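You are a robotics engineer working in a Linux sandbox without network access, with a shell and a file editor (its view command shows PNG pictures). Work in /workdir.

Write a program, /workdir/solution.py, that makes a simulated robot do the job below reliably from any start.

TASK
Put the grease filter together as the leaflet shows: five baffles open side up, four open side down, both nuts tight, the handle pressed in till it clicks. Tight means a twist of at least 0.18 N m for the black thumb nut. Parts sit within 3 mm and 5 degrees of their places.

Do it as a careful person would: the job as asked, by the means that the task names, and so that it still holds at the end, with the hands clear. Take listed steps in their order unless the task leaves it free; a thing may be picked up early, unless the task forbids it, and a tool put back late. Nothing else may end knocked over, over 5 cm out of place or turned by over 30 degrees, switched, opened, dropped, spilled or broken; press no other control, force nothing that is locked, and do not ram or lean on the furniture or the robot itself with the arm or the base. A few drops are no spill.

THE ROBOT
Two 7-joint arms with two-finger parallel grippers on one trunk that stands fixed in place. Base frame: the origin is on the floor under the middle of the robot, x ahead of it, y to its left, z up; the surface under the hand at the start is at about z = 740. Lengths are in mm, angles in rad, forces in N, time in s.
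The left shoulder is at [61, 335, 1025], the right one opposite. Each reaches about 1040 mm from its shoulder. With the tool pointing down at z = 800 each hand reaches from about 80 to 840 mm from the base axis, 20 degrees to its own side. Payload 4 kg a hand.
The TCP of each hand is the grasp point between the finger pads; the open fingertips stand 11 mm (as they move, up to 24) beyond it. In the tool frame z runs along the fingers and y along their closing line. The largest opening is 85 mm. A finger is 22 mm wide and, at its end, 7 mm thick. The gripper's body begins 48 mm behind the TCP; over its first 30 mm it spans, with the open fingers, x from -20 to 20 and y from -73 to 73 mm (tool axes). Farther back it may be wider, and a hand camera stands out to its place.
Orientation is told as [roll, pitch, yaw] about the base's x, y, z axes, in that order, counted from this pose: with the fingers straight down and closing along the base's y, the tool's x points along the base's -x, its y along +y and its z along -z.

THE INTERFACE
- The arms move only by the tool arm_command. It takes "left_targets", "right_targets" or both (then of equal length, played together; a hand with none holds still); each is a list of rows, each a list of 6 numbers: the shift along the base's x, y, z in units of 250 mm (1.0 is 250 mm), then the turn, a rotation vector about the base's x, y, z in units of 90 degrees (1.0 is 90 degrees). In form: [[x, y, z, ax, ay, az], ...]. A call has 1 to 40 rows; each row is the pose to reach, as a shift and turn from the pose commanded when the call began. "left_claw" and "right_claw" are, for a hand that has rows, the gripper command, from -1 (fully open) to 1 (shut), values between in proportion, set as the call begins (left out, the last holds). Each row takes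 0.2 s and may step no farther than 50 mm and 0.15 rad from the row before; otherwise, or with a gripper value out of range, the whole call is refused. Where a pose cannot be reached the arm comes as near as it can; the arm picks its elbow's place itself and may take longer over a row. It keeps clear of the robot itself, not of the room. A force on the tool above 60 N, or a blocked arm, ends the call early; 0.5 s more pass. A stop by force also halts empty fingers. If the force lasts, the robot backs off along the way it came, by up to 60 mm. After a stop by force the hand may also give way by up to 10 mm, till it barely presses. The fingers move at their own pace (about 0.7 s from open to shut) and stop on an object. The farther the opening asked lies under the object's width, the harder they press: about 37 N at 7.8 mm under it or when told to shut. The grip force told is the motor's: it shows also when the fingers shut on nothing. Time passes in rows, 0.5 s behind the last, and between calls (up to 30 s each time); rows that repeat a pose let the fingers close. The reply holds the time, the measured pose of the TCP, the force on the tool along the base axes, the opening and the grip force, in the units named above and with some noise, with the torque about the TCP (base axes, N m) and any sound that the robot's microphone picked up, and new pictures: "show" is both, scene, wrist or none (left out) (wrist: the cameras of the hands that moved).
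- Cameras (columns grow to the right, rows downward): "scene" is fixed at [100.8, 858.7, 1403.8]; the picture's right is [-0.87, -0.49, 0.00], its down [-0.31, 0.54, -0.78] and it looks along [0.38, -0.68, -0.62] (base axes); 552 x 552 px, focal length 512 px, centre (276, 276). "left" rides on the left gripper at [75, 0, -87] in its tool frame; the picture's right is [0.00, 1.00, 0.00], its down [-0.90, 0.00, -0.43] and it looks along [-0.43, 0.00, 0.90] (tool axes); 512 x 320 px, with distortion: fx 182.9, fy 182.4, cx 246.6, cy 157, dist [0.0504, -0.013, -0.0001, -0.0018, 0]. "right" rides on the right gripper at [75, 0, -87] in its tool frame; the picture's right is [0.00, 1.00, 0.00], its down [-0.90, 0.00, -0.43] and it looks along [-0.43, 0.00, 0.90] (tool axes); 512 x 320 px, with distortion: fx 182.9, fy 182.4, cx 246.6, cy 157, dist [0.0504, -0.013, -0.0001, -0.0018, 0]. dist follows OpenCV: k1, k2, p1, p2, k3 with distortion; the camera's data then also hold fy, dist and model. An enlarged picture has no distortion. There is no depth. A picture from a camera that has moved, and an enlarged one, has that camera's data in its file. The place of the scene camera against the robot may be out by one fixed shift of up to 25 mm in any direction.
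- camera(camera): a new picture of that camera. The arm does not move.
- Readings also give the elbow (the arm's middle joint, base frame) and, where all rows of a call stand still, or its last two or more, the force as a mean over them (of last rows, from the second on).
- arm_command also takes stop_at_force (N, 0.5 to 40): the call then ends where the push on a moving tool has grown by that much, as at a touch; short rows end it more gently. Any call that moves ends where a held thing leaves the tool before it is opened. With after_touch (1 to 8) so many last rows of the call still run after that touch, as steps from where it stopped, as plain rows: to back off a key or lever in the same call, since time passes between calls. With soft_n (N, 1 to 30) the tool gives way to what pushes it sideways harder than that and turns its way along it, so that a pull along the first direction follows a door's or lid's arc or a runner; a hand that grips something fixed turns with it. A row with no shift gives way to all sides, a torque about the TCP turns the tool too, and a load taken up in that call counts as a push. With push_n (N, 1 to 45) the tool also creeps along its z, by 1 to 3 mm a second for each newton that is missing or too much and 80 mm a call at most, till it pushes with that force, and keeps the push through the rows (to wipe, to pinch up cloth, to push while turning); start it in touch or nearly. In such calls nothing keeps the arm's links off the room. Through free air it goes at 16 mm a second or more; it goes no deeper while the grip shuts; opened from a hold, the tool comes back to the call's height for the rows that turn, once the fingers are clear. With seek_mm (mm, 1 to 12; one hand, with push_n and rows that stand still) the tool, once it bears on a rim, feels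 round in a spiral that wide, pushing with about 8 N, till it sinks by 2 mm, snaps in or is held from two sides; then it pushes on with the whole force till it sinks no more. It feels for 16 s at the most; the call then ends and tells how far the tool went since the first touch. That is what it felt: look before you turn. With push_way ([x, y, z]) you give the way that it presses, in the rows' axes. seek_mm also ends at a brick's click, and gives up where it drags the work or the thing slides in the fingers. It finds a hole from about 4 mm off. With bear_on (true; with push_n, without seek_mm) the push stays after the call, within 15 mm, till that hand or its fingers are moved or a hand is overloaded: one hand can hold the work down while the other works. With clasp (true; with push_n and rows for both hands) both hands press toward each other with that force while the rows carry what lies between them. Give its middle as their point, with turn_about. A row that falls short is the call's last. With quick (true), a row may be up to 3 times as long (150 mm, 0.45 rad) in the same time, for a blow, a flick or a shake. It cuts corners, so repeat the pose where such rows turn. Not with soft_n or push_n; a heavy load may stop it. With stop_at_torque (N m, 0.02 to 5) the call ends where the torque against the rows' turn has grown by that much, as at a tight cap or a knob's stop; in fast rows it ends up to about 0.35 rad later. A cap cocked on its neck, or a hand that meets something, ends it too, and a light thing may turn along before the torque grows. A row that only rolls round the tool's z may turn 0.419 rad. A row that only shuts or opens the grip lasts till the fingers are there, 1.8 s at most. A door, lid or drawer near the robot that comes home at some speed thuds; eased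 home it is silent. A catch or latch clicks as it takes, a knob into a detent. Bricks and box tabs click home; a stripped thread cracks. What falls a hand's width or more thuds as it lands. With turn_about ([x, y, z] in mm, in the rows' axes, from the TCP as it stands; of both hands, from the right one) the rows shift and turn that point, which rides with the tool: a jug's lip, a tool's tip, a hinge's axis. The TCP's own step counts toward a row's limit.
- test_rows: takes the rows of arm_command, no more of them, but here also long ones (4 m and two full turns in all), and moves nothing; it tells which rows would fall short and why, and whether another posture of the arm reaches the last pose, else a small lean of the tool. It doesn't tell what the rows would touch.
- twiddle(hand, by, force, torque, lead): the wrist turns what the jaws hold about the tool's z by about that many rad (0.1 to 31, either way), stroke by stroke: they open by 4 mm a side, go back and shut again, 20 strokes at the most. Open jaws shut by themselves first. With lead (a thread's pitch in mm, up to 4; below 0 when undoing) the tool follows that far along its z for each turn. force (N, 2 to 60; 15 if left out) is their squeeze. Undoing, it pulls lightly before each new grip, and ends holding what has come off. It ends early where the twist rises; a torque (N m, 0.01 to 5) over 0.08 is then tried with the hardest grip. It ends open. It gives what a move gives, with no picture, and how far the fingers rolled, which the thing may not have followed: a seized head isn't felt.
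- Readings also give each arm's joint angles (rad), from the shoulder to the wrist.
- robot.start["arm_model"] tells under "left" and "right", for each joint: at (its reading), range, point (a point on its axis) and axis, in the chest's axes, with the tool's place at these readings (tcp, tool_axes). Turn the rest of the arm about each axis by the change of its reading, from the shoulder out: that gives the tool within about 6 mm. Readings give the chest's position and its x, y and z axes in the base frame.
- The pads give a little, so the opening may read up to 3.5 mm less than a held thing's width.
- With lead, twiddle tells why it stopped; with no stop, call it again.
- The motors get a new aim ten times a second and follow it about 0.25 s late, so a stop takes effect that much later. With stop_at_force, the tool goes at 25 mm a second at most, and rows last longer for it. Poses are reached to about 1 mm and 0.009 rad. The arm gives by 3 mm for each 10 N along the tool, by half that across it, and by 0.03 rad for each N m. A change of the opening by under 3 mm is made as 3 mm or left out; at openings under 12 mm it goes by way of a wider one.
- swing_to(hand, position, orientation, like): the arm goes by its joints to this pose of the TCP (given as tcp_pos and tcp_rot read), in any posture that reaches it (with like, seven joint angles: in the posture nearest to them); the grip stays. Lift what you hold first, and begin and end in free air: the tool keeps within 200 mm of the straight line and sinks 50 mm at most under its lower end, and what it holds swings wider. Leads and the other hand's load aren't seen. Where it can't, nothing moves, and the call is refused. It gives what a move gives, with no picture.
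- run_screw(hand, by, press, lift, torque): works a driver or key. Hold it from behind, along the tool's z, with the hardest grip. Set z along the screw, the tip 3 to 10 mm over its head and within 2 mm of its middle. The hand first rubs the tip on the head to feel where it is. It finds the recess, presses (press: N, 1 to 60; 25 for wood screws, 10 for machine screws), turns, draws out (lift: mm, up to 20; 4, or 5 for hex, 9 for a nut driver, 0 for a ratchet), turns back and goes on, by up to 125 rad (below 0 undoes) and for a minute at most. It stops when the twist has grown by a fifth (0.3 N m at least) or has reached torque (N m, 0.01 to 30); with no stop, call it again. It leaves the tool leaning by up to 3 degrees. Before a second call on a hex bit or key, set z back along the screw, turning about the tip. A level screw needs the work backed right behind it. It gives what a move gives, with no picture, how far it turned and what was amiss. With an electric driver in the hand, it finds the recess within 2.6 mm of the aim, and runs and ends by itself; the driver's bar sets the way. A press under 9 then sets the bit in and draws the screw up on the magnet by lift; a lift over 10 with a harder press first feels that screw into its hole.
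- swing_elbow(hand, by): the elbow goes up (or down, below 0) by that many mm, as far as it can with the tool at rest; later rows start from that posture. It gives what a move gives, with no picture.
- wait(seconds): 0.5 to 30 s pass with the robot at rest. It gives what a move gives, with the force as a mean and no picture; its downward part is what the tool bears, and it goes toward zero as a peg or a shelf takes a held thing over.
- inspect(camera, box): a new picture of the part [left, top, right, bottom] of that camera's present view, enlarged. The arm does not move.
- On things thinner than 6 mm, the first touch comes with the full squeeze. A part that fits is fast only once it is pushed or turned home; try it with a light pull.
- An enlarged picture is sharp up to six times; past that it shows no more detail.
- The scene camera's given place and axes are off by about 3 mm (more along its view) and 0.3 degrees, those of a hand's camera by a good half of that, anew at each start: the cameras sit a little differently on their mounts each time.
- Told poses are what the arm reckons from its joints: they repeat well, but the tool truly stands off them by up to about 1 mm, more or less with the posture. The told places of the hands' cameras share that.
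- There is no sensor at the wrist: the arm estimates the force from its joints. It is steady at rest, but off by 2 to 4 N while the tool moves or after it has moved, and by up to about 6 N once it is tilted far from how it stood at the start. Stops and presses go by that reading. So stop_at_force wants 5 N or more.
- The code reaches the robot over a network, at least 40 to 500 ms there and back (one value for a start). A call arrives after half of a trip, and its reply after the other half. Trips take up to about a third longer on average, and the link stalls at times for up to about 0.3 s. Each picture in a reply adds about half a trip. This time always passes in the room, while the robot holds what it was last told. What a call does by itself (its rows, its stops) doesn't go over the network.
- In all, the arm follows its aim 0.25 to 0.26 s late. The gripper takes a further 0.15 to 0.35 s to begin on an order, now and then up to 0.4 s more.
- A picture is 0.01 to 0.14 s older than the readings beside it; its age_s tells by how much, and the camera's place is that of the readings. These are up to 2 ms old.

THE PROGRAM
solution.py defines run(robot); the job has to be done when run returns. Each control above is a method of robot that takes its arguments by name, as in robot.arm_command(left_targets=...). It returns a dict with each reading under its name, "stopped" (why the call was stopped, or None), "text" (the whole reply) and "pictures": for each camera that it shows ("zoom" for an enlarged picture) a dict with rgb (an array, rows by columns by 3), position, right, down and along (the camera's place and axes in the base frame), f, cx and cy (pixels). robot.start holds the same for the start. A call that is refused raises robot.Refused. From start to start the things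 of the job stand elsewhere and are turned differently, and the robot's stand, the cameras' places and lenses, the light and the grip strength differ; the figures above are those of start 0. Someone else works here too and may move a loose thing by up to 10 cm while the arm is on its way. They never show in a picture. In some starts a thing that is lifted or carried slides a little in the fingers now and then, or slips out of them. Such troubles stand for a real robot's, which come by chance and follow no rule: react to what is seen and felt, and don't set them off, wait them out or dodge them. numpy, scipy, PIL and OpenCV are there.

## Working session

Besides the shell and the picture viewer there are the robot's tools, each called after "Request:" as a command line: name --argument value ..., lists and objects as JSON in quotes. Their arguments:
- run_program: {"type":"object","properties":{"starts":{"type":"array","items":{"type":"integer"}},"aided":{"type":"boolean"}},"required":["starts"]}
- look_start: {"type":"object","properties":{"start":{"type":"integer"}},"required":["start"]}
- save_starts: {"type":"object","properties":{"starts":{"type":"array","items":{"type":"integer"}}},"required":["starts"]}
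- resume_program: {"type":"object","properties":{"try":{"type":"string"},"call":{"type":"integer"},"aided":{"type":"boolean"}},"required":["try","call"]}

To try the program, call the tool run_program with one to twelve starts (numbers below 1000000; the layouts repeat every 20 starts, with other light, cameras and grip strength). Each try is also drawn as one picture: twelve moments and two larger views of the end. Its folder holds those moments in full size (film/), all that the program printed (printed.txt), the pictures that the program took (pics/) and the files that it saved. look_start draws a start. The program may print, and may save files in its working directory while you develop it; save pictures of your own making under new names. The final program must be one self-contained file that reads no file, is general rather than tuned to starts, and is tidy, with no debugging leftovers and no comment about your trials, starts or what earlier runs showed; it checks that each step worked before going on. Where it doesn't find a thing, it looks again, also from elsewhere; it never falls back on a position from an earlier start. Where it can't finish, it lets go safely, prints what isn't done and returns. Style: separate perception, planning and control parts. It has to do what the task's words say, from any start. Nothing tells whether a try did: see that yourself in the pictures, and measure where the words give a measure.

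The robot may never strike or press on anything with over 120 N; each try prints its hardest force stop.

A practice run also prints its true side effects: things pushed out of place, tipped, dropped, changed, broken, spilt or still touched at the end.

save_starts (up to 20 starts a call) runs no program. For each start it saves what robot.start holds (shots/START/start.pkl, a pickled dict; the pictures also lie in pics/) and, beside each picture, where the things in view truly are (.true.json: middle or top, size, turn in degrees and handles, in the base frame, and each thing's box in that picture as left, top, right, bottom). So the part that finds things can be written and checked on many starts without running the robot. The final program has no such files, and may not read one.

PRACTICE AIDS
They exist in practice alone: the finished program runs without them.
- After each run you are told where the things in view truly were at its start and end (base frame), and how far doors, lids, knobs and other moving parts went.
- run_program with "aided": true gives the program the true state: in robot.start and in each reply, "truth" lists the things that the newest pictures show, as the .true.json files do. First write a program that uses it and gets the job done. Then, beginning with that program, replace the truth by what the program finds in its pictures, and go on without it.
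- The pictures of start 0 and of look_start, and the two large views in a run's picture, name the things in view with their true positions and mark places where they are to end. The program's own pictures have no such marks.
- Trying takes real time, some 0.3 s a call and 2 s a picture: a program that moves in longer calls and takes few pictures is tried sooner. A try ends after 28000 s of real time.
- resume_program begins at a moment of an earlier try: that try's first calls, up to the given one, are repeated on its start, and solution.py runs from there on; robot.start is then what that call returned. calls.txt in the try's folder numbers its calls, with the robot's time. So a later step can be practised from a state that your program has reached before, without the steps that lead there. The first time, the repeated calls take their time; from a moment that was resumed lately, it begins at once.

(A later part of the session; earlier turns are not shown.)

```bash
cd /workdir; wc -l src/*.py; cat src/p0_head.py src/p1_models.py
```

```text
   99 src/p0_head.py
  256 src/p1_models.py
  423 src/p2_percep.py
  423 src/p3_plan.py
   99 src/p4_control.py
  367 src/p5_job.py
 1667 total
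"""Assemble the grease filter: nine baffles, clamp bar, two thumb nuts and the handle.

The file has five parts: geometry and part models, perception, planning, control, and the job.
Lengths are in mm, angles in rad, forces in N. A pose is a 4 x 4 matrix in the base frame.
"""
from dataclasses import dataclass, field, replace
from itertools import product

import cv2
import numpy as np
from scipy.ndimage import gaussian_filter1d, maximum_filter
from scipy.spatial.distance import cdist
from scipy.spatial.transform import Rotation


class Trouble(Exception):
    """A step did not work out."""


# ======================================================================================
# Geometry
# ======================================================================================

TABLE_Z = 740.0
TOOL_DOWN = np.diag([-1.0, 1.0, -1.0, 1.0])


def shift(x=0.0, y=0.0, z=0.0):
    pose = np.eye(4)
    pose[:3, 3] = x, y, z
    return pose


def turn(x=0.0, y=0.0, z=0.0):
    """The rotation by the rotation vector (x, y, z)."""
    pose = np.eye(4)
    pose[:3, :3] = Rotation.from_rotvec([x, y, z]).as_matrix()
    return pose


def twist(step):
    """The pose for three shifts and a rotation vector."""
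    return shift(*step[:3]) @ turn(*step[3:])


def inverse(pose):
    return np.linalg.inv(pose)


def apply(pose, points):
    return np.asarray(points, float) @ pose[:3, :3].T + pose[:3, 3]


def rotvec(pose):
    return Rotation.from_matrix(pose[:3, :3]).as_rotvec()


def heading(pose):
    return np.arctan2(pose[1, 0], pose[0, 0])


def flat_pose(x, y, yaw, z=TABLE_Z):
    return shift(x, y, z) @ turn(z=yaw)


def tool_pose(x, y, z, yaw, tilt=0.0):
    """A pose of the tool pointing down; a positive tilt raises the camera's side."""
    return shift(x, y, z) @ turn(z=yaw) @ turn(y=tilt) @ TOOL_DOWN


def raised(pose, by):
    return shift(z=by) @ pose


def blend(start, end, share):
    """The pose that share of the way from start to end."""
    pose = turn(*share * rotvec(end @ inverse(start))) @ start
    pose[:3, 3] = start[:3, 3] + share * (end[:3, 3] - start[:3, 3])
    return pose


def gap(start, end):
    """The distance and the angle between two poses."""
    return np.linalg.norm(end[:3, 3] - start[:3, 3]), np.linalg.norm(rotvec(end @ inverse(start)))


def between(start, end, stride, angle):
    """Evenly spaced poses after start and up to end."""
    count = int(max(1, *np.ceil(np.divide(gap(start, end), (stride, angle)))))
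    return [blend(start, end, (k + 1) / count) for k in range(count)]


def wrap(angle, period=2 * np.pi):
    return (angle + period / 2) % period - period / 2


def unit(vectors):
    return vectors / np.maximum(np.linalg.norm(vectors, axis=-1, keepdims=True), 1e-9)


# ======================================================================================
# Part models: visible edges, and boxes that hide what lies behind them
# ======================================================================================

def box(x0, x1, y0, y1, z0, z1):
    return np.sort([[x0, y0, z0], [x1, y1, z1]], axis=0).astype(float)


def box_edges(corners):
    bits = [(i, j, k) for i in (0, 1) for j in (0, 1) for k in (0, 1)]
    at = {b: corners[list(b), [0, 1, 2]] for b in bits}
    return [(at[a], at[b]) for a in bits for b in bits
            if a < b and sum(p != q for p, q in zip(a, b)) == 1]


def chain(*points):
    return list(zip(points[:-1], points[1:]))


def ring(x, y, z, radius, sides=16):
    angles = np.linspace(0, 2 * np.pi, sides + 1)
    return chain(*[(x + radius * np.cos(a), y + radius * np.sin(a), z) for a in angles])


def disc_boxes(x, y, z0, z1, radius):
    """Boxes that fill most of an upright cylinder."""
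    return [box(x - radius * np.cos(a), x + radius * np.cos(a),
                y - radius * np.sin(a), y + radius * np.sin(a), z0, z1)
            for a in np.linspace(0.15, np.pi / 2 - 0.15, 7)]


class Shape:
    """A part's model, with its origin under its middle and its length along x.

    Its edge points fall into four groups, two sides and two ends; the sides may be thinned out.
    It looks the same after a turn by its period. Rounded edges may show off their lines by `rounding`.
    """

    def __init__(self, name, lines, boxes, spacing=2.0, thinning=1, period=np.pi, tone=None, rounding=0.1):
        self.name, self.spacing, self.thinning = name, spacing, thinning
        self.period, self.tone, self.rounding = period, tone, rounding
        self.kind, self.laid = self, np.eye(4)
        self.lines, self.boxes = np.array(lines, float), np.array(boxes, float)
        self.bounds = np.array([self.boxes[:, 0].min(0), self.boxes[:, 1].max(0)])
        points, tangents = [np.zeros((0, 3))], [np.zeros((0, 3))]
        for a, b in self.lines:
            count = max(1, round(np.linalg.norm(b - a) / spacing))
            points.append(a + np.outer((np.arange(count) + 0.5) / count, b - a))
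            tangents.append(np.tile(unit(b - a), (count, 1)))
        points, tangents = np.vstack(points), np.vstack(tangents)
        side = (np.abs(tangents[:, 0]) > 0.999) & (np.abs(points[:, 1]) > 0.55 * self.bounds[1, 1])
        keep = ~side | (np.arange(len(side)) % thinning == 0)
        self.points, self.tangents = points[keep], tangents[keep]
        self.groups = np.where(side, points[:, 1] > 0, 2 + (points[:, 0] > 0))[keep]

    def lying(self, name, pose, period=None):
        """The same kind of part, laid by a shift and quarter turns."""
        shape = Shape(name, apply(pose, self.lines), np.sort(apply(pose, self.boxes), axis=1),
                      self.spacing, self.thinning, period or self.period, self.tone, self.rounding)
        shape.kind, shape.laid = self, pose
        return shape

    def top_edges(self):
        """The points and tangents of the level edges that show from above."""
        shown = ((np.abs(self.tangents[:, 2]) < 0.1) & (self.points[:, 2] > 0.5)
                 & ~self.hides(self.points, np.array([0, 0, 1e5])))
        return self.points[shown], self.tangents[shown]

    def underside(self):
        """A grid of points on its lowest faces."""
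        low, high = self.bounds[:, :2] + [[0.5], [-0.5]]
        grid = np.array(list(product(np.linspace(low[0], high[0], int((high[0] - low[0]) / 5) + 2),
                                     np.linspace(low[1], high[1], 4))))[:, None]
        covered = ((grid >= self.boxes[:, 0, :2]) & (grid <= self.boxes[:, 1, :2])).all(2)
        return np.column_stack([grid[:, 0], np.where(covered, self.boxes[:, 0, 2], np.inf).min(1)])[covered.any(1)]

    def hides(self, points, eye):
        """Which of the points it hides from the eye; all are given in its own axes."""
        way = eye - points
        way[np.abs(way) < 1e-9] = 1e-9
        near = (self.boxes[:, 0] + 0.25 - points[:, None]) / way[:, None]
        far = (self.boxes[:, 1] - 0.25 - points[:, None]) / way[:, None]
        enter, leave = np.minimum(near, far).max(2), np.maximum(near, far).min(2)
        return ((enter < leave) & (leave > 0) & (enter < 1)).any(1)


RIB_PITCH, LEDGE_TOP, POST_TOP, SIDE_TOP, WALL_TOP = 25.0, 3.0, 27.4, 30.1, 37.7
STUD_X, STUD_TOP = 127.0, 56.0
PEG_X, PEG_LENGTH = 36.0, 9.0
BAFFLE_END, BAR_HEIGHT, BLOCK_HEIGHT, NUT_HEIGHT = 95.0, 12.0, 14.0, 15.0


def frame_shape():
    lines, boxes = [], []
    for s in (1, -1):
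        walls = [box(-119.8, 119.8, s * 96.2, s * 107.7, 0, WALL_TOP),
                 box(s * 120.2, s * 133.7, -107.8, 107.8, 0, SIDE_TOP)]
        posts = [box(k * RIB_PITCH - 4.8, k * RIB_PITCH + 4.8, s * 76.3, s * 88.6,
                     LEDGE_TOP, POST_TOP) for k in (-3, -1, 1, 3)]
        for solid in walls + posts:
            lines += [(a, b) for a, b in box_edges(solid) if max(a[2], b[2]) > LEDGE_TOP]
        lines += [((-120, s * 76.1, LEDGE_TOP), (120, s * 76.1, LEDGE_TOP)),
                  ((-133.7, s * 107.9, 0), (133.7, s * 107.9, 0)),
                  ((s * 133.7, -107.8, 0), (s * 133.7, 107.8, 0)),
                  ((s * 120.1, -76.1, 0), (s * 120.1, 76.1, 0))]
        boxes += walls + posts + [box(s * STUD_X - 3, s * STUD_X + 3, -3, 3, SIDE_TOP, STUD_TOP)]
        for x in np.arange(-4, 5) * RIB_PITCH:
            boxes.append(box(x - 2.3, x + 2.3, s * 89, s * 96.2, 0, 32))
            lines += [((x + dx, s * 89, WALL_TOP), (x + dx, s * 96.2, WALL_TOP)) for dx in (-0.6, 0.6)]
    return Shape("frame", lines, boxes, spacing=4.0)


def baffle_shape():
    """A baffle with its open side up."""
    end = BAFFLE_END
    lines, boxes = [], [box(-87.5, 87.5, -18, 18, 0, 1.2)]
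    for s in (1, -1):
        boxes += [box(-end, end, s * 16.9, s * 18, 0, 18), box(-end, end, s * 3.8, s * 18, 0, 1.2)]
        lines += [((-end, s * y, z), (end, s * y, z)) for y, z in ((17.6, 18), (17.85, 0), (16.95, 1.2))]
        for z in (0, 1.2):
            lines.append(((s * 87.5, -3.7, z), (s * 87.5, 3.7, z)))
            for t in (1, -1):
                lines += [((s * end, t * 17, z), (s * end, t * 5.2, z)),
                          ((s * 93.5, t * 3.7, z), (s * 87.5, t * 3.7, z))]
        lines += [((s * end, t * 17.3, 1.2), (s * end, t * 17.3, 18)) for t in (1, -1)]
    return Shape("baffle, open side up", lines, boxes, thinning=3)


def slab_shape(name, length, width, height, holes, hole_radius, tone=None):
    x, y, r = length / 2 - 0.1, width / 2 - 0.1, 3.0
    lines = [line for hole in holes for line in ring(hole, 0, height, hole_radius, 12)]
    for z in (0, height):
        for s in (1, -1):
            lines += [((r - x, s * y, z), (x - r, s * y, z)), ((s * x, r - y, z), (s * x, y - r, z))]
    return Shape(name, lines, [box(-x, x, -y, y, 0, height)], thinning=3, tone=tone, rounding=0.2)


def nut_shape():
    lines = ring(0, 0, NUT_HEIGHT - 0.2, 14.1, 32) + ring(0, 0, 4.6, 13.9, 32) + ring(0, 0, NUT_HEIGHT, 3.5, 12)
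    return Shape("nut", lines, disc_boxes(0, 0, 4.6, NUT_HEIGHT, 13.8), period=0, tone="black", rounding=0.3)


def handle_shape():
    """The upright handle; its origin lies between the soles of its legs."""
    outer, inner, side, sole, under, top = 43.5, 28.5, 6.3, 0.4, 21.0, 30.6
    boxes, lines = [box(-outer, outer, -side, side, under, top)], []
    outline = [(-outer, sole), (-outer, top), (outer, top), (outer, sole), (inner, sole), (inner, under),
               (-inner, under), (-inner, sole), (-outer, sole)]
    for s in (1, -1):
        lines += chain(*[(x, s * side, z) for x, z in outline])
        lines += [((s * PEG_X + dx, 0, -6.5), (s * PEG_X + dx, 0, -1)) for dx in (-3.3, 3.3)]
        boxes += [box(s * inner, s * outer, -side, side, sole, top),
                  box(s * PEG_X - 3, s * PEG_X + 3, -2.5, 2.5, -PEG_LENGTH, 0)]
    lines += [((x, 1 - side, z), (x, side - 1, z)) for x, z in outline[:-1]]
    return Shape("handle, upright", lines, boxes, tone="black", rounding=0.5)


FRAME = frame_shape()
BLOCK = slab_shape("handle block", 104, 32, BLOCK_HEIGHT, (-PEG_X, PEG_X), 4.3, tone="tan")
BAFFLE_UP = baffle_shape()
BAFFLE_DOWN = BAFFLE_UP.lying("baffle, open side down", shift(z=18) @ turn(x=np.pi))
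BAFFLE_SIDE = BAFFLE_UP.lying("baffle, on its side", shift(y=9, z=18) @ turn(x=np.pi / 2), 2 * np.pi)
BAR = slab_shape("clamp bar", 272, 22, BAR_HEIGHT, (-STUD_X, -PEG_X, PEG_X, STUD_X), 3.55)
BAR_SIDE = BAR.lying("clamp bar, on its side", shift(y=6, z=11) @ turn(x=np.pi / 2))
NUT = nut_shape()
NUT_OVER = NUT.lying("nut, upside down", shift(z=NUT_HEIGHT) @ turn(x=np.pi))
HANDLE = handle_shape()
HANDLE_SIDE = HANDLE.lying("handle, on its side", shift(y=11, z=7) @ turn(x=np.pi / 2), 2 * np.pi)
HANDLE_IN_BLOCK = HANDLE.lying("handle, in its block", shift(z=BLOCK_HEIGHT))
HANDLE_ON_PEGS = HANDLE.lying("handle, on its pegs", shift(z=PEG_LENGTH))
HANDLE_OVER = HANDLE.lying("handle, upside down", shift(z=30.6) @ turn(x=np.pi))

ATTITUDES = {BAFFLE_UP: (BAFFLE_UP, BAFFLE_DOWN, BAFFLE_SIDE), BAR: (BAR, BAR_SIDE), NUT: (NUT, NUT_OVER),
             HANDLE: (HANDLE_SIDE, HANDLE_IN_BLOCK, HANDLE_ON_PEGS, HANDLE_OVER), BLOCK: (BLOCK,)}
USUAL = (BAFFLE_UP, BAFFLE_DOWN, BAR, NUT, HANDLE_SIDE, HANDLE_IN_BLOCK, BLOCK)


def tip_reach(opening):
    """How far the fingertips stand beyond the TCP."""
    return np.interp(opening, [14, 28, 36, 46, 65, 85], [24.5, 24.0, 23.3, 21.9, 18.0, 11.0])


def gripper_shape(opening):
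    """The gripper in the tool's axes, a little oversize."""
    tip, half = tip_reach(opening), opening / 2
    boxes = [box(-21, 21, -48, 48, -110, -48), box(-40, 40, -48, 48, -110, -80)]
    for s in (1, -1):
        boxes += [box(-13, 13, s * (half - 1), s * (half + 14), tip - 45, tip + 1.5),
                  box(-15, 15, s * (half - 1), s * (half + 30), tip - 60, tip - 24),
                  box(-21, 21, s * min(half - 1, 14), s * (half + 42), -70, tip - 46),
                  box(-21, 21, s * 14, s * 85, -90, tip - 58)]
    return Shape("gripper", [], boxes)


def gripper_points(opening):
    """Points on the outside of the fingers, the gripper, the camera and the wrist, in the tool's axes."""
    tip, half = tip_reach(opening), opening / 2
    profile = [(half, tip), (half, tip - 12), (half, tip - 24), (half + 7.5, tip), (half + 7.5, tip - 7),
               (half + 7.5, tip - 14), (half + 13, tip - 19), (half + 19, tip - 28), (half + 25, tip - 38),
               (half + 31, tip - 47), (half / 2 + 52, tip - 70), (73, -70), (73, -85)]
    points = [(x, s * y, z) for y, z in profile for s in (1, -1) for x in (-11, -4, 4, 11)]
    points += [(x, y, -48) for x in (-20, 0, 20) for y in (-25, 0, 25)]
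    points += [(radius * np.cos(a), radius * np.sin(a), z) for a in np.arange(12) * np.pi / 6
               for radius, z in ((38, -75), (42, -110), (48, -150), (48, -200))]
    points += list(product((55, 78, 100), (-28, 0, 28), (-78, -120)))
    return np.array(points, float)


def pads_shape():
    """The outline of the fully open finger pads, as the hand camera sees it, in the tool's axes."""
    lines = []
    for s in (1, -1):
        lines += [((-10.7, s * 42.65, -18), (-10.7, s * 42.65, 3)), ((11, s * 49.5, -4), (11, s * 49.5, 5)),
                  ((-6, s * 42.65, 10.8), (6, s * 42.65, 10.8)), ((10.1, s * 43.7, 9), (10.1, s * 48, 9))]
    return Shape("pads", lines, [box(-1, 1, -1, 1, -60, -59)], spacing=0.7)


@dataclass(eq=False)
class Thing:
    """A part at a pose, with how well the pictures bear that out (0 to 1)."""
    shape: Shape
    pose: np.ndarray
    support: float = 1.0

    @property
    def at(self):
        return self.pose[:3, 3]

    @property
    def on_table(self):
        return abs(self.at[2] - TABLE_Z) < 2 and self.pose[2, 2] > 0.999

    def hides(self, points, eye):
        local = inverse(self.pose)
        return self.shape.hides(apply(local, points), apply(local, eye))

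    @property
    def corners(self):
        return apply(self.pose, list(product(*self.shape.bounds.T)))

    def outline(self, margin=0.0):
        """The corners of its footprint on the table."""
        middle, size, angle = cv2.minAreaRect(self.corners[:, :2].astype(np.float32))
        return cv2.boxPoints((middle, (size[0] + 2 * margin, size[1] + 2 * margin), angle))

    def distance(self, points):
        """How far the nearest of the points is from it, or from what lies under it."""
        local = apply(inverse(self.pose), points)[:, None]
        outside = np.maximum(self.shape.boxes[:, 0] - local, local - self.shape.boxes[:, 1])
        outside[..., 2] = local[..., 2] - self.shape.boxes[:, 1, 2]
        return float(np.linalg.norm(np.maximum(outside, 0), axis=2).min())

    def overlaps(self, other, margin=0.0):
        return cv2.intersectConvexConvex(self.outline(margin), other.outline())[0] > 0
```

```bash
cd /workdir; cat src/p2_percep.py
```

```text
# ======================================================================================
# Perception
# ======================================================================================

PROFILE_STEP = 0.5                      # px between samples across an edge
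SAMPLE_STEPS = np.vstack([np.zeros(6), np.random.default_rng(0).uniform(-1, 1, (1500, 6))])


def sample(image, pixels, outside=0.0):
    """The image's values at (..., 2) pixel places."""
    flat = (pixels.reshape(len(pixels), -1, 2) - 0.5).astype(np.float32)
    values = cv2.remap(image, flat[..., 0], flat[..., 1], cv2.INTER_LINEAR, borderValue=outside)
    return values.reshape(pixels.shape[:-1] + image.shape[2:])


def camera_pose(picture):
    pose = shift(*picture["position"])
    axes = np.column_stack([picture["right"], picture["down"], picture["along"]])
    pose[:3, :3] = Rotation.from_matrix(axes).as_matrix()
    return pose


class View:
    """An enlarged picture of a hand camera, with the tool's pose and the camera's mount."""

    def __init__(self, picture, tool, mount, opening=None):
        self.picture, self.rgb = picture, np.asarray(picture["rgb"], np.float32)
        self.grey = self.rgb.mean(2)
        self.f, self.centre = picture["f"], np.array([picture["cx"], picture["cy"]])
        self.tool, self.mount = tool, mount
        self.blockers = [] if opening is None else [Thing(gripper_shape(opening), tool)]
        smooth = cv2.GaussianBlur(self.grey, (0, 0), 1.0)
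        self.slope = np.dstack(np.gradient(smooth)[::-1])
        self.faint = max(0.9, 2.5 * np.percentile(np.linalg.norm(self.slope, axis=2), 35))

    @property
    def eye(self):
        return (self.tool @ self.mount)[:3, 3]

    def project(self, points):
        local = apply(inverse(self.tool @ self.mount), points)
        return self.f * local[..., :2] / np.maximum(local[..., 2:], 1.0) + self.centre

    def frames(self, pixels, margin=3):
        size = self.grey.shape[::-1]
        return ((pixels > margin) & (pixels < np.subtract(size, margin))).all(-1)


class Trace:
    """The edge strength (0 to 1) across each visible edge point of a thing, in one view.

    A black edge in front of something black does not count as visible.
    """

    def __init__(self, view, thing, blockers, slack):
        shape, pose = thing.shape, thing.pose
        points = apply(pose, shape.points)
        seen = np.flatnonzero(view.frames(view.project(points)))
        for blocker in (*view.blockers, thing, *blockers):
            merges = blocker is not thing and blocker.shape.tone == shape.tone == "black"
            seen = seen[~blocker.hides(view.eye + (points[seen] - view.eye) * (5 if merges else 1), view.eye)]
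        self.count = len(seen)
        if not self.count:
            return
        self.local, self.groups = shape.points[seen], shape.groups[seen]
        self.pixels = view.project(points[seen])
        along = unit(view.project(apply(pose, self.local + 0.1 * shape.tangents[seen])) - self.pixels)
        self.normals = along[:, ::-1] * [-1, 1]
        self.jacobian = np.column_stack([
            self.across(view.project(apply(pose @ twist(step), self.local))) / 1e-3
            for step in 1e-3 * np.eye(6)])
        scale = view.f / np.linalg.norm(points[seen] - view.eye, axis=1).mean()
        self.tolerance = np.hypot(0.9, shape.rounding * scale)
        self.span = float(np.percentile(np.abs(self.jacobian) @ slack, 90))
        half = int((min(self.span, 70) + 6 * self.tolerance) / PROFILE_STEP)
        self.offsets = np.arange(-half, half + 1) * PROFILE_STEP
        grid = (self.pixels[:, None, None] + self.normals[:, None, None] * self.offsets[:, None, None]
                + along[:, None, None] * np.linspace(-2, 2, 5)[:, None])
        grid = np.clip(grid, 0.5, np.subtract(view.grey.shape[::-1], 0.5))
        profile = sample(view.grey, grid).mean(2)
        sigma = 0.9 / PROFILE_STEP
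        step = gaussian_filter1d(profile, sigma, order=1)
        step -= gaussian_filter1d(step, 3 * sigma)
        ridge = 0.8 * sigma * gaussian_filter1d(profile, sigma, order=2, truncate=6)
        self.energy = np.hypot(step, ridge) / PROFILE_STEP / view.faint
        self.strength = self.energy / (self.energy + 1.5)

    def across(self, pixels):
        return ((pixels - self.pixels) * self.normals).sum(1)

    def scores(self, steps):
        """The summed edge strength under the model after each of these small steps."""
        smooth = gaussian_filter1d(self.strength, max(0.3, 0.08 * self.span) / PROFILE_STEP)
        index = np.rint(steps @ self.jacobian.T / PROFILE_STEP).astype(int) + len(self.offsets) // 2
        return smooth[np.arange(self.count), np.clip(index, 0, len(self.offsets) - 1)].sum(1)

    def nearest_edges(self, within):
        """Each point's distance to the edge next to it (px), within so many tolerances, and its strength."""
        energy, rows = self.energy, np.arange(self.count)
        peaks = np.zeros(energy.shape, bool)
        peaks[:, 1:-1] = (energy[:, 1:-1] >= energy[:, :-2]) & (energy[:, 1:-1] > energy[:, 2:])
        liking = peaks * self.strength * np.exp(-0.5 * (self.offsets / (within * self.tolerance)) ** 2)
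        best = np.clip(liking.argmax(1), 1, len(self.offsets) - 2)
        before, at, after = (energy[rows, best + k] for k in (-1, 0, 1))
        fine = np.clip(0.5 * (after - before) / np.maximum(2 * at - before - after, 1e-6), -1, 1)
        return self.offsets[best] + fine * PROFILE_STEP, self.strength[rows, best] * peaks[rows, best]


def traces_of(thing, views, blockers, slack):
    traces = [Trace(view, thing, blockers, slack) for view in views]
    return [trace for trace in traces if trace.count >= 8]


def edge_support(thing, views, blockers=()):
    """How well a thing's edges lie on edges of the pictures; each side and end that shows must."""
    sums, counts = np.zeros(4), np.zeros(4)
    for trace in traces_of(thing, views, blockers, np.zeros(6)):
        distance, strength = trace.nearest_edges(1.1)
        hits = np.clip(2 * strength, 0, 1) ** 2 * np.exp(-0.5 * (distance / trace.tolerance) ** 2)
        sums += np.bincount(trace.groups, hits, 4)
        counts += np.bincount(trace.groups, minlength=4)
    shown = counts >= 8
    return float(np.prod(sums[shown] / counts[shown]) ** (1 / shown.sum())) if counts.sum() >= 32 else 0.0


def fit(thing, views, slack, blockers=()):
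    """The thing at the pose, within its slack (in its own axes), that suits the views best."""
    slack, start = np.asarray(slack, float), thing.pose
    thing, moved = Thing(thing.shape, start.copy(), 0.0), np.zeros(6)
    for spread in (1.0, 0.4, 0.15):
        traces = traces_of(thing, views, blockers, slack * spread)
        if not traces:
            return thing
        steps = SAMPLE_STEPS * spread * (slack > 0)
        scores = sum(trace.scores(steps * slack) for trace in traces)
        moved += steps[np.argmax(scores * (1 - 0.02 * ((moved + steps) ** 2).sum(1)))]
        thing.pose = start @ twist(moved * slack)
    for within in (1.7, 1.3, 1.1, 1.1):
        normal, right = 5 * np.eye(6), -2 * moved
        for trace in traces_of(thing, views, blockers, np.zeros(6)):
            distance, strength = trace.nearest_edges(within)
            weight = strength ** 2 / (1 + (distance / (0.6 * within * trace.tolerance)) ** 2) ** 2
            jacobian = trace.jacobian * slack
            normal += jacobian.T @ (jacobian * weight[:, None])
            right += jacobian.T @ (distance * weight)
        moved += np.linalg.solve(normal, right)
        thing.pose = start @ twist(moved * slack)
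    thing.support = edge_support(thing, views, blockers)
    return thing


def true_mount(views):
    """Where the camera sits on the tool, from its views of the open fingers over changing ground."""
    brightest = np.max([cv2.GaussianBlur(view.rgb, (0, 0), 0.8) for view in views], axis=0)
    silhouette = np.minimum(brightest, 0.6 * np.percentile(brightest, 75))
    view = View({**views[0].picture, "rgb": silhouette}, np.eye(4), views[0].mount)
    view.faint = 3.0
    fits = [fit(Thing(pads_shape(), shift(z=z)), [view], [5, 5, 4, 0, 0, 0]) for z in (-6, 0, 6)]
    pads = fit(max(fits, key=lambda thing: thing.support), [view], [1, 1, 1, 0, 0, 0])
    return inverse(pads.pose) @ view.mount if pads.support > 0.6 else view.mount


def on_table(reach, angle):
    """The slack of a thing that lies flat."""
    return np.array([reach, reach, 0, 0, 0, angle])


class TableMap:
    """The views laid flat on level planes over a stretch of the table."""

    CELL = 2.0

    def __init__(self, views, low, high):
        self.views, self.low = views, np.asarray(low, float)
        axes = [np.arange(a, b, self.CELL) for a, b in zip(low, high)]
        self.grid = np.dstack(np.meshgrid(*axes))
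        self.layers = {}

    def laid_flat(self, height):
        """For each view: the pixel over each cell at that height, and its weight."""
        points = np.dstack([self.grid, np.full(self.grid.shape[:2], TABLE_Z + height)])
        for view in self.views:
            pixels = view.project(points)
            steepness = -unit(points - view.eye)[..., 2]
            yield view, pixels, (view.frames(pixels) * steepness ** 4).astype(np.float32)

    def edge_layers(self, height):
        """Edge strength at that height, as cosine and sine of twice the edge's normal angle."""
        if height not in self.layers:
            total, weights = 0, 0.05
            for view, pixels, weight in self.laid_flat(height):
                slope = sample(view.slope, pixels) / view.faint
                gx, gy = ((slope * np.gradient(pixels, axis=axis)).sum(2) for axis in (1, 0))
                size = np.linalg.norm(slope, axis=2)
                double = (gx + 1j * gy) ** 2 / (gx ** 2 + gy ** 2 + 1e-9)
                total, weights = total + weight * double * size / (size + 2), weights + weight
            self.layers[height] = [(part / weights).astype(np.float32) for part in (total.real, total.imag)]
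        return self.layers[height]

    def tone_layer(self, tone, height):
        """How black, tan or blue each cell looks at that height."""
        if (tone, height) not in self.layers:
            total, weights = 0, 0.02
            for view, pixels, weight in self.laid_flat(height):
                total, weights = total + weight * sample(toned(view, tone), pixels), weights + weight
            self.layers[tone, height] = (total / weights).astype(np.float32)
        return self.layers[tone, height]

    def scores(self, shape, yaw):
        """How well the shape, seen from above and turned by yaw, matches at each cell."""
        half = int((np.abs(shape.bounds[:, :2]).max() * 1.35 + 10) / self.CELL)
        size = (2 * half + 1,) * 2
        if shape.tone:
            cells = np.dstack(np.meshgrid(*[np.arange(-half, half + 1) * self.CELL] * 2))
            points = apply(turn(z=-yaw), np.dstack([cells, np.zeros(size)]))[..., None, :2]
            inside = ((points > shape.boxes[:, 0, :2]) & (points < shape.boxes[:, 1, :2])).all(3).any(2)
            near, wide = (cv2.dilate(inside.astype(np.uint8), np.ones((k, k))) > 0 for k in (3, 9))
            rim = wide & ~near
            kernel = (inside / inside.sum() - rim / rim.sum()).astype(np.float32)
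            layer = self.tone_layer(shape.tone, round(shape.bounds[1, 2] - 3))
            return cv2.filter2D(layer, -1, kernel, borderType=cv2.BORDER_CONSTANT)
        points, tangents = (apply(turn(z=yaw), p) for p in shape.top_edges())
        double = -(tangents[:, 0] + 1j * tangents[:, 1]) ** 2
        heights, total = np.rint(points[:, 2] / 3).astype(int) * 3, 0
        cells = np.rint(points[:, :2] / self.CELL).astype(int) + half
        for height in np.unique(heights):
            here = heights == height
            for layer, part in zip(self.edge_layers(height), (double.real, double.imag)):
                kernel = np.zeros(size, np.float32)
                np.add.at(kernel, (cells[here, 1], cells[here, 0]), part[here] / len(points))
                total = total + cv2.filter2D(layer, -1, kernel, borderType=cv2.BORDER_CONSTANT)
        return total

    def candidates(self, shape, count):
        """The places where the shape matches best, as things that are still to be fitted."""
        stride = 3.0 / np.abs(shape.bounds[:, :2]).max()
        yaws = np.arange(0, max(shape.period, stride / 2), stride)
        best = np.full(self.grid.shape[:2], -np.inf, np.float32)
        best_yaw = np.zeros(best.shape)
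        for yaw in yaws:
            scores = self.scores(shape, yaw)
            best_yaw[scores > best] = yaw
            best = np.maximum(best, scores)
        rows, columns = np.nonzero((best == maximum_filter(best, 9)) & (best > 0.05))
        order = np.argsort(-best[rows, columns])[:count]
        return [Thing(shape, flat_pose(*self.grid[r, c], best_yaw[r, c]), float(best[r, c]))
                for r, c in zip(rows[order], columns[order])]

    def patches(self, tone, height):
        """Blocks of that height over the large patches of a tone."""
        mask = cv2.morphologyEx((self.tone_layer(tone, 0) > 0.5).astype(np.uint8), cv2.MORPH_OPEN, np.ones((9, 9)))
        for contour in cv2.findContours(mask, cv2.RETR_EXTERNAL, cv2.CHAIN_APPROX_SIMPLE)[0]:
            x, y, width, depth = np.array(cv2.boundingRect(contour)) * self.CELL
            solid = box(-width / 2, width / 2, -depth / 2, depth / 2, 0, height)
            yield Thing(Shape("obstacle", [], [solid]), flat_pose(*self.low + (x + width / 2, y + depth / 2), 0))


def toned(view, tone):
    """How black, tan or blue (0 to 1) each pixel is, against the colour of the table."""
    bright = view.grey > np.percentile(view.grey, 55)
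    relative = view.rgb / np.median(view.rgb[bright], axis=0)
    if tone == "black":
        return np.clip((0.6 - relative.max(2)) / 0.16, 0, 1).astype(np.float32)
    red, green, blue = np.moveaxis(relative, 2, 0)
    if tone == "blue":
        return np.clip(((blue - red) / (blue + 0.1) - 0.25) / 0.15, 0, 1).astype(np.float32)
    yellow = (np.minimum(red, 1.1 * green) - blue) / (red + 0.1)
    return (np.clip((yellow - 0.1) / 0.1, 0, 1) * (red > 0.5)).astype(np.float32)


def find_frame(table, last, parts):
    """The frame, first where it was seen last with those parts in it, and then anywhere on the map."""
    slack = on_table(6, 0.04)
    frame = last and fit(last, table.views, slack, parts)
    if not frame or frame.support < 0.5:
        frame = max((fit(thing, table.views, slack) for thing in table.candidates(FRAME, 3)),
                    key=lambda thing: thing.support, default=None)
    if not frame or frame.support < 0.35:
        raise Trouble("the frame is not to be seen")
    if last and abs(wrap(heading(frame.pose) - heading(last.pose))) > np.pi / 2:
        frame.pose = frame.pose @ turn(z=np.pi)
    return frame


def slack_of(shape, reach, flat=True):
    """The slack of a part whose points may be off by that much."""
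    length, width = np.abs(shape.bounds[:, :2]).max(0)
    slack = on_table(reach, reach / length if shape.period else 0)
    return slack if flat else slack + [0, 0, reach, min(reach / width, 0.35), reach / length, 0]


def merit(thing):
    return thing.support - 0.05 * (thing.shape not in USUAL)


def fit_lying(thing, views, reach, blockers):
    """A loose part near that pose, in whichever attitude that looks alike from above."""
    alike = [shape for shape in ATTITUDES[thing.shape.kind] if np.allclose(shape.bounds[:, :2], thing.shape.bounds[:, :2])]
    fits = [fit(Thing(shape, thing.pose), views, slack_of(shape, reach, thing.on_table), blockers) for shape in alike]
    return max(fits, key=lambda seen: merit(seen) + 0.03 * (seen.shape is thing.shape))


def is_refuted(thing, refuted):
    return any(old.shape.kind is thing.shape.kind and gap(old.pose, thing.pose)[0] < 6 for old in refuted)


def find_loose(table, frame, wanted, refuted):
    """The parts that lie on the table; `wanted` gives the number of each kind."""
    fitted = []
    for kind, count in wanted.items():
        candidates = [thing for shape in ATTITUDES[kind] if count and shape in USUAL
                      for thing in table.candidates(shape, 120) if thing.at[0] < frame.at[0] + 280]
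        sure, tries = [], 3 + 2 * count if kind.tone else 50
        for candidate in sorted(candidates, key=lambda thing: -thing.support):
            if not (is_refuted(candidate, refuted) or any(candidate.overlaps(other, -3) for other in (frame, *sure))):
                fitted.append(fit_lying(candidate, table.views, 5, [frame]))
                sure += [fitted[-1]] * (fitted[-1].support > 0.6 and not kind.tone)
                tries -= 1
            if not tries or len(sure) == count:
                break
    found = []
    for thing in sorted(fitted, key=lambda thing: -thing.support):
        if (thing.support > (0.62 if thing.shape.tone else 0.46)
                and not any(thing.overlaps(other, -3) for other in found)
                and sum(other.shape.kind is thing.shape.kind for other in found) < wanted[thing.shape.kind]):
            found.append(thing)
    return found + [Thing(BLOCK, thing.pose) for thing in found if thing.shape is HANDLE_IN_BLOCK]


class Landing:
    """The ground where a part has fallen: the height of what lies there, and the edges seen above it."""

    LAYER = 3

    def __init__(self, views, middle, things):
        near = [view for view in views if view.frames(view.project(np.append(middle, TABLE_Z)), -40)]
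        self.table = TableMap(near, middle - 300, middle + 300)
        self.edges = np.array([self.table.edge_layers(height) for height in range(0, 78, self.LAYER)])
        self.heights = np.zeros(self.edges.shape[2:], np.float32)
        tops = [apply(thing.pose, [(a[0], a[1], b[2]), (b[0], a[1], b[2]), b, (a[0], b[1], b[2])])
                for thing in things for a, b in thing.shape.boxes]
        for top in sorted(tops, key=lambda top: top[:, 2].mean()):
            cv2.fillConvexPoly(self.heights, np.column_stack(self.cells(top)[::-1]), top[:, 2].mean() - TABLE_Z)

    def cells(self, points):
        index = np.rint((points[..., :2] - self.table.low) / self.table.CELL).astype(np.int32)
        return np.moveaxis(np.clip(index, 0, min(self.heights.shape) - 1), -1, 0)[::-1]

    def rest(self, shape, places):
        """For each (x, y, yaw), the pose in which the shape lies lowest."""
        under = shape.underside()
        length, width = np.abs(under[:, :2]).max(0)
        slopes = np.array(list(product(np.linspace(-1, 1, 13) * min(0.6, 30 / length), np.linspace(-0.6, 0.6, 7))))
        planes = (slopes @ under[:, :2].T + under[:, 2] - 0.1 * np.abs(slopes).sum(1)[:, None]).astype(np.float32)
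        poses = np.tile(np.eye(4), (len(places), 1, 1))
        poses[:, :3, :3] = Rotation.from_rotvec(places[:, 2:] * [0, 0, 1]).as_matrix()
        poses[:, :2, 3] = places[:, :2]
        ground = self.heights[tuple(self.cells(under @ poses[:, :3, :3].swapaxes(1, 2) + poses[:, None, :3, 3]))]
        lifts = np.column_stack([(ground - plane).max(1) for plane in planes])
        pitch, roll = np.arctan(slopes[lifts.argmin(1)]).T
        poses[:, :3, :3] = Rotation.from_euler("ZYX", np.column_stack([places[:, 2], -pitch, roll])).as_matrix()
        poses[:, 2, 3] = TABLE_Z + lifts.min(1)
        return poses

    def scores(self, shape, poses):
        """How well the shape's edges match in each of the poses."""
        points, tangents = (vectors @ poses[:, :3, :3].swapaxes(1, 2) for vectors in shape.top_edges())
        points += poses[:, None, :3, 3]
        layers = np.clip(np.rint((points[..., 2] - TABLE_Z) / self.LAYER).astype(int), 0, len(self.edges) - 1)
        rows, columns = self.cells(points)
        double = -(tangents[..., 0] + 1j * tangents[..., 1]) ** 2
        return (self.edges[layers, 0, rows, columns] * double.real + self.edges[layers, 1, rows, columns] * double.imag).mean(1)

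    def candidates(self, shape, start, count):
        """The resting poses round the pose it fell from that match best, as things that are still to be fitted."""
        random = np.random.default_rng(0)
        places = (*start[:2, 3], heading(start)) + random.standard_t(3, (24000, 3)) * (35, 35, 0.3)
        places[::2, 2] += np.pi
        places[::3, 2] = random.uniform(0, 2 * np.pi, len(places[::3]))
        length = np.abs(shape.bounds[:, 0]).max()
        for spread in (5, 2.5, 1.2, 0):
            poses = self.rest(shape, places)
            best = np.argsort(-self.scores(shape, poses))
            _, first = np.unique(np.rint(places[best, :2] / 10), axis=0, return_index=True)
            best = best[np.sort(first)[:100]]
            steps = random.normal(size=(len(best), 60, 3)) * (0.03 * length + 1, 1, 1 / length) * spread
            steps[:, 0] = 0
            steps[..., :2] = steps[..., :2] @ poses[best, :2, :2].swapaxes(1, 2)
            places = (places[best, None] + steps).reshape(-1, 3)
        return [Thing(shape, pose) for pose in poses[best[:count]]]


def find_stray(views, kind, start, seated, things, refuted):
    """A part that was let go at that pose, in one of those seated poses or however it has come to rest."""
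    landing = Landing(views, start[:2, 3], things)
    candidates = seated + [thing for shape in ATTITUDES[kind] for thing in landing.candidates(shape, start, 8)]
    fits = [fit(thing, landing.table.views, slack_of(thing.shape, 4, thing.on_table), things) for thing in candidates]
    return max((thing for thing in fits if thing.support > 0.4 and not is_refuted(thing, refuted)), key=merit, default=None)


def find_obstacles(table, loose):
    """The tall blue carton and the rack on its tan board, which stand beside the parts."""
    blocks = [thing for thing in loose if thing.shape is BLOCK]
    return [*table.patches("blue", 180),
            *(patch for patch in table.patches("tan", 62) if not any(patch.overlaps(block) for block in blocks))]


def fit_in_hand(part, view, blockers=()):
    """A held part where it should sit between the fingers, or where it has slid to."""
    firm = fit(part, [view], [1.5, 0.8, 1.2, 0.008, 0.012, 0.008], blockers)
    slid = fit(part, [view], [12, 0, 8, 0, 0.2, 0], blockers)
    slid = fit(slid, [view], [1, 0.8, 1, 0.008, 0.012, 0.008], blockers)
    return slid if slid.support > firm.support + 0.08 else firm


def held_amiss(part, view):
    """Whether a part is missing from the fingers, or is held far from where it was meant to be."""
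    support = fit_in_hand(part, view).support
    offsets = np.arange(20, 0.85 * part.shape.bounds[1, 0], 20)
    others = [fit(Thing(part.shape, part.pose @ shift(x)), [view], [11, 0.8, 1.2, 0.008, 0.012, 0.008])
              for x in (*offsets, *-offsets)]
    return support < 0.35 or any(other.support > support + 0.08 and gap(other.pose, part.pose)[0] > 12 for other in others)
```

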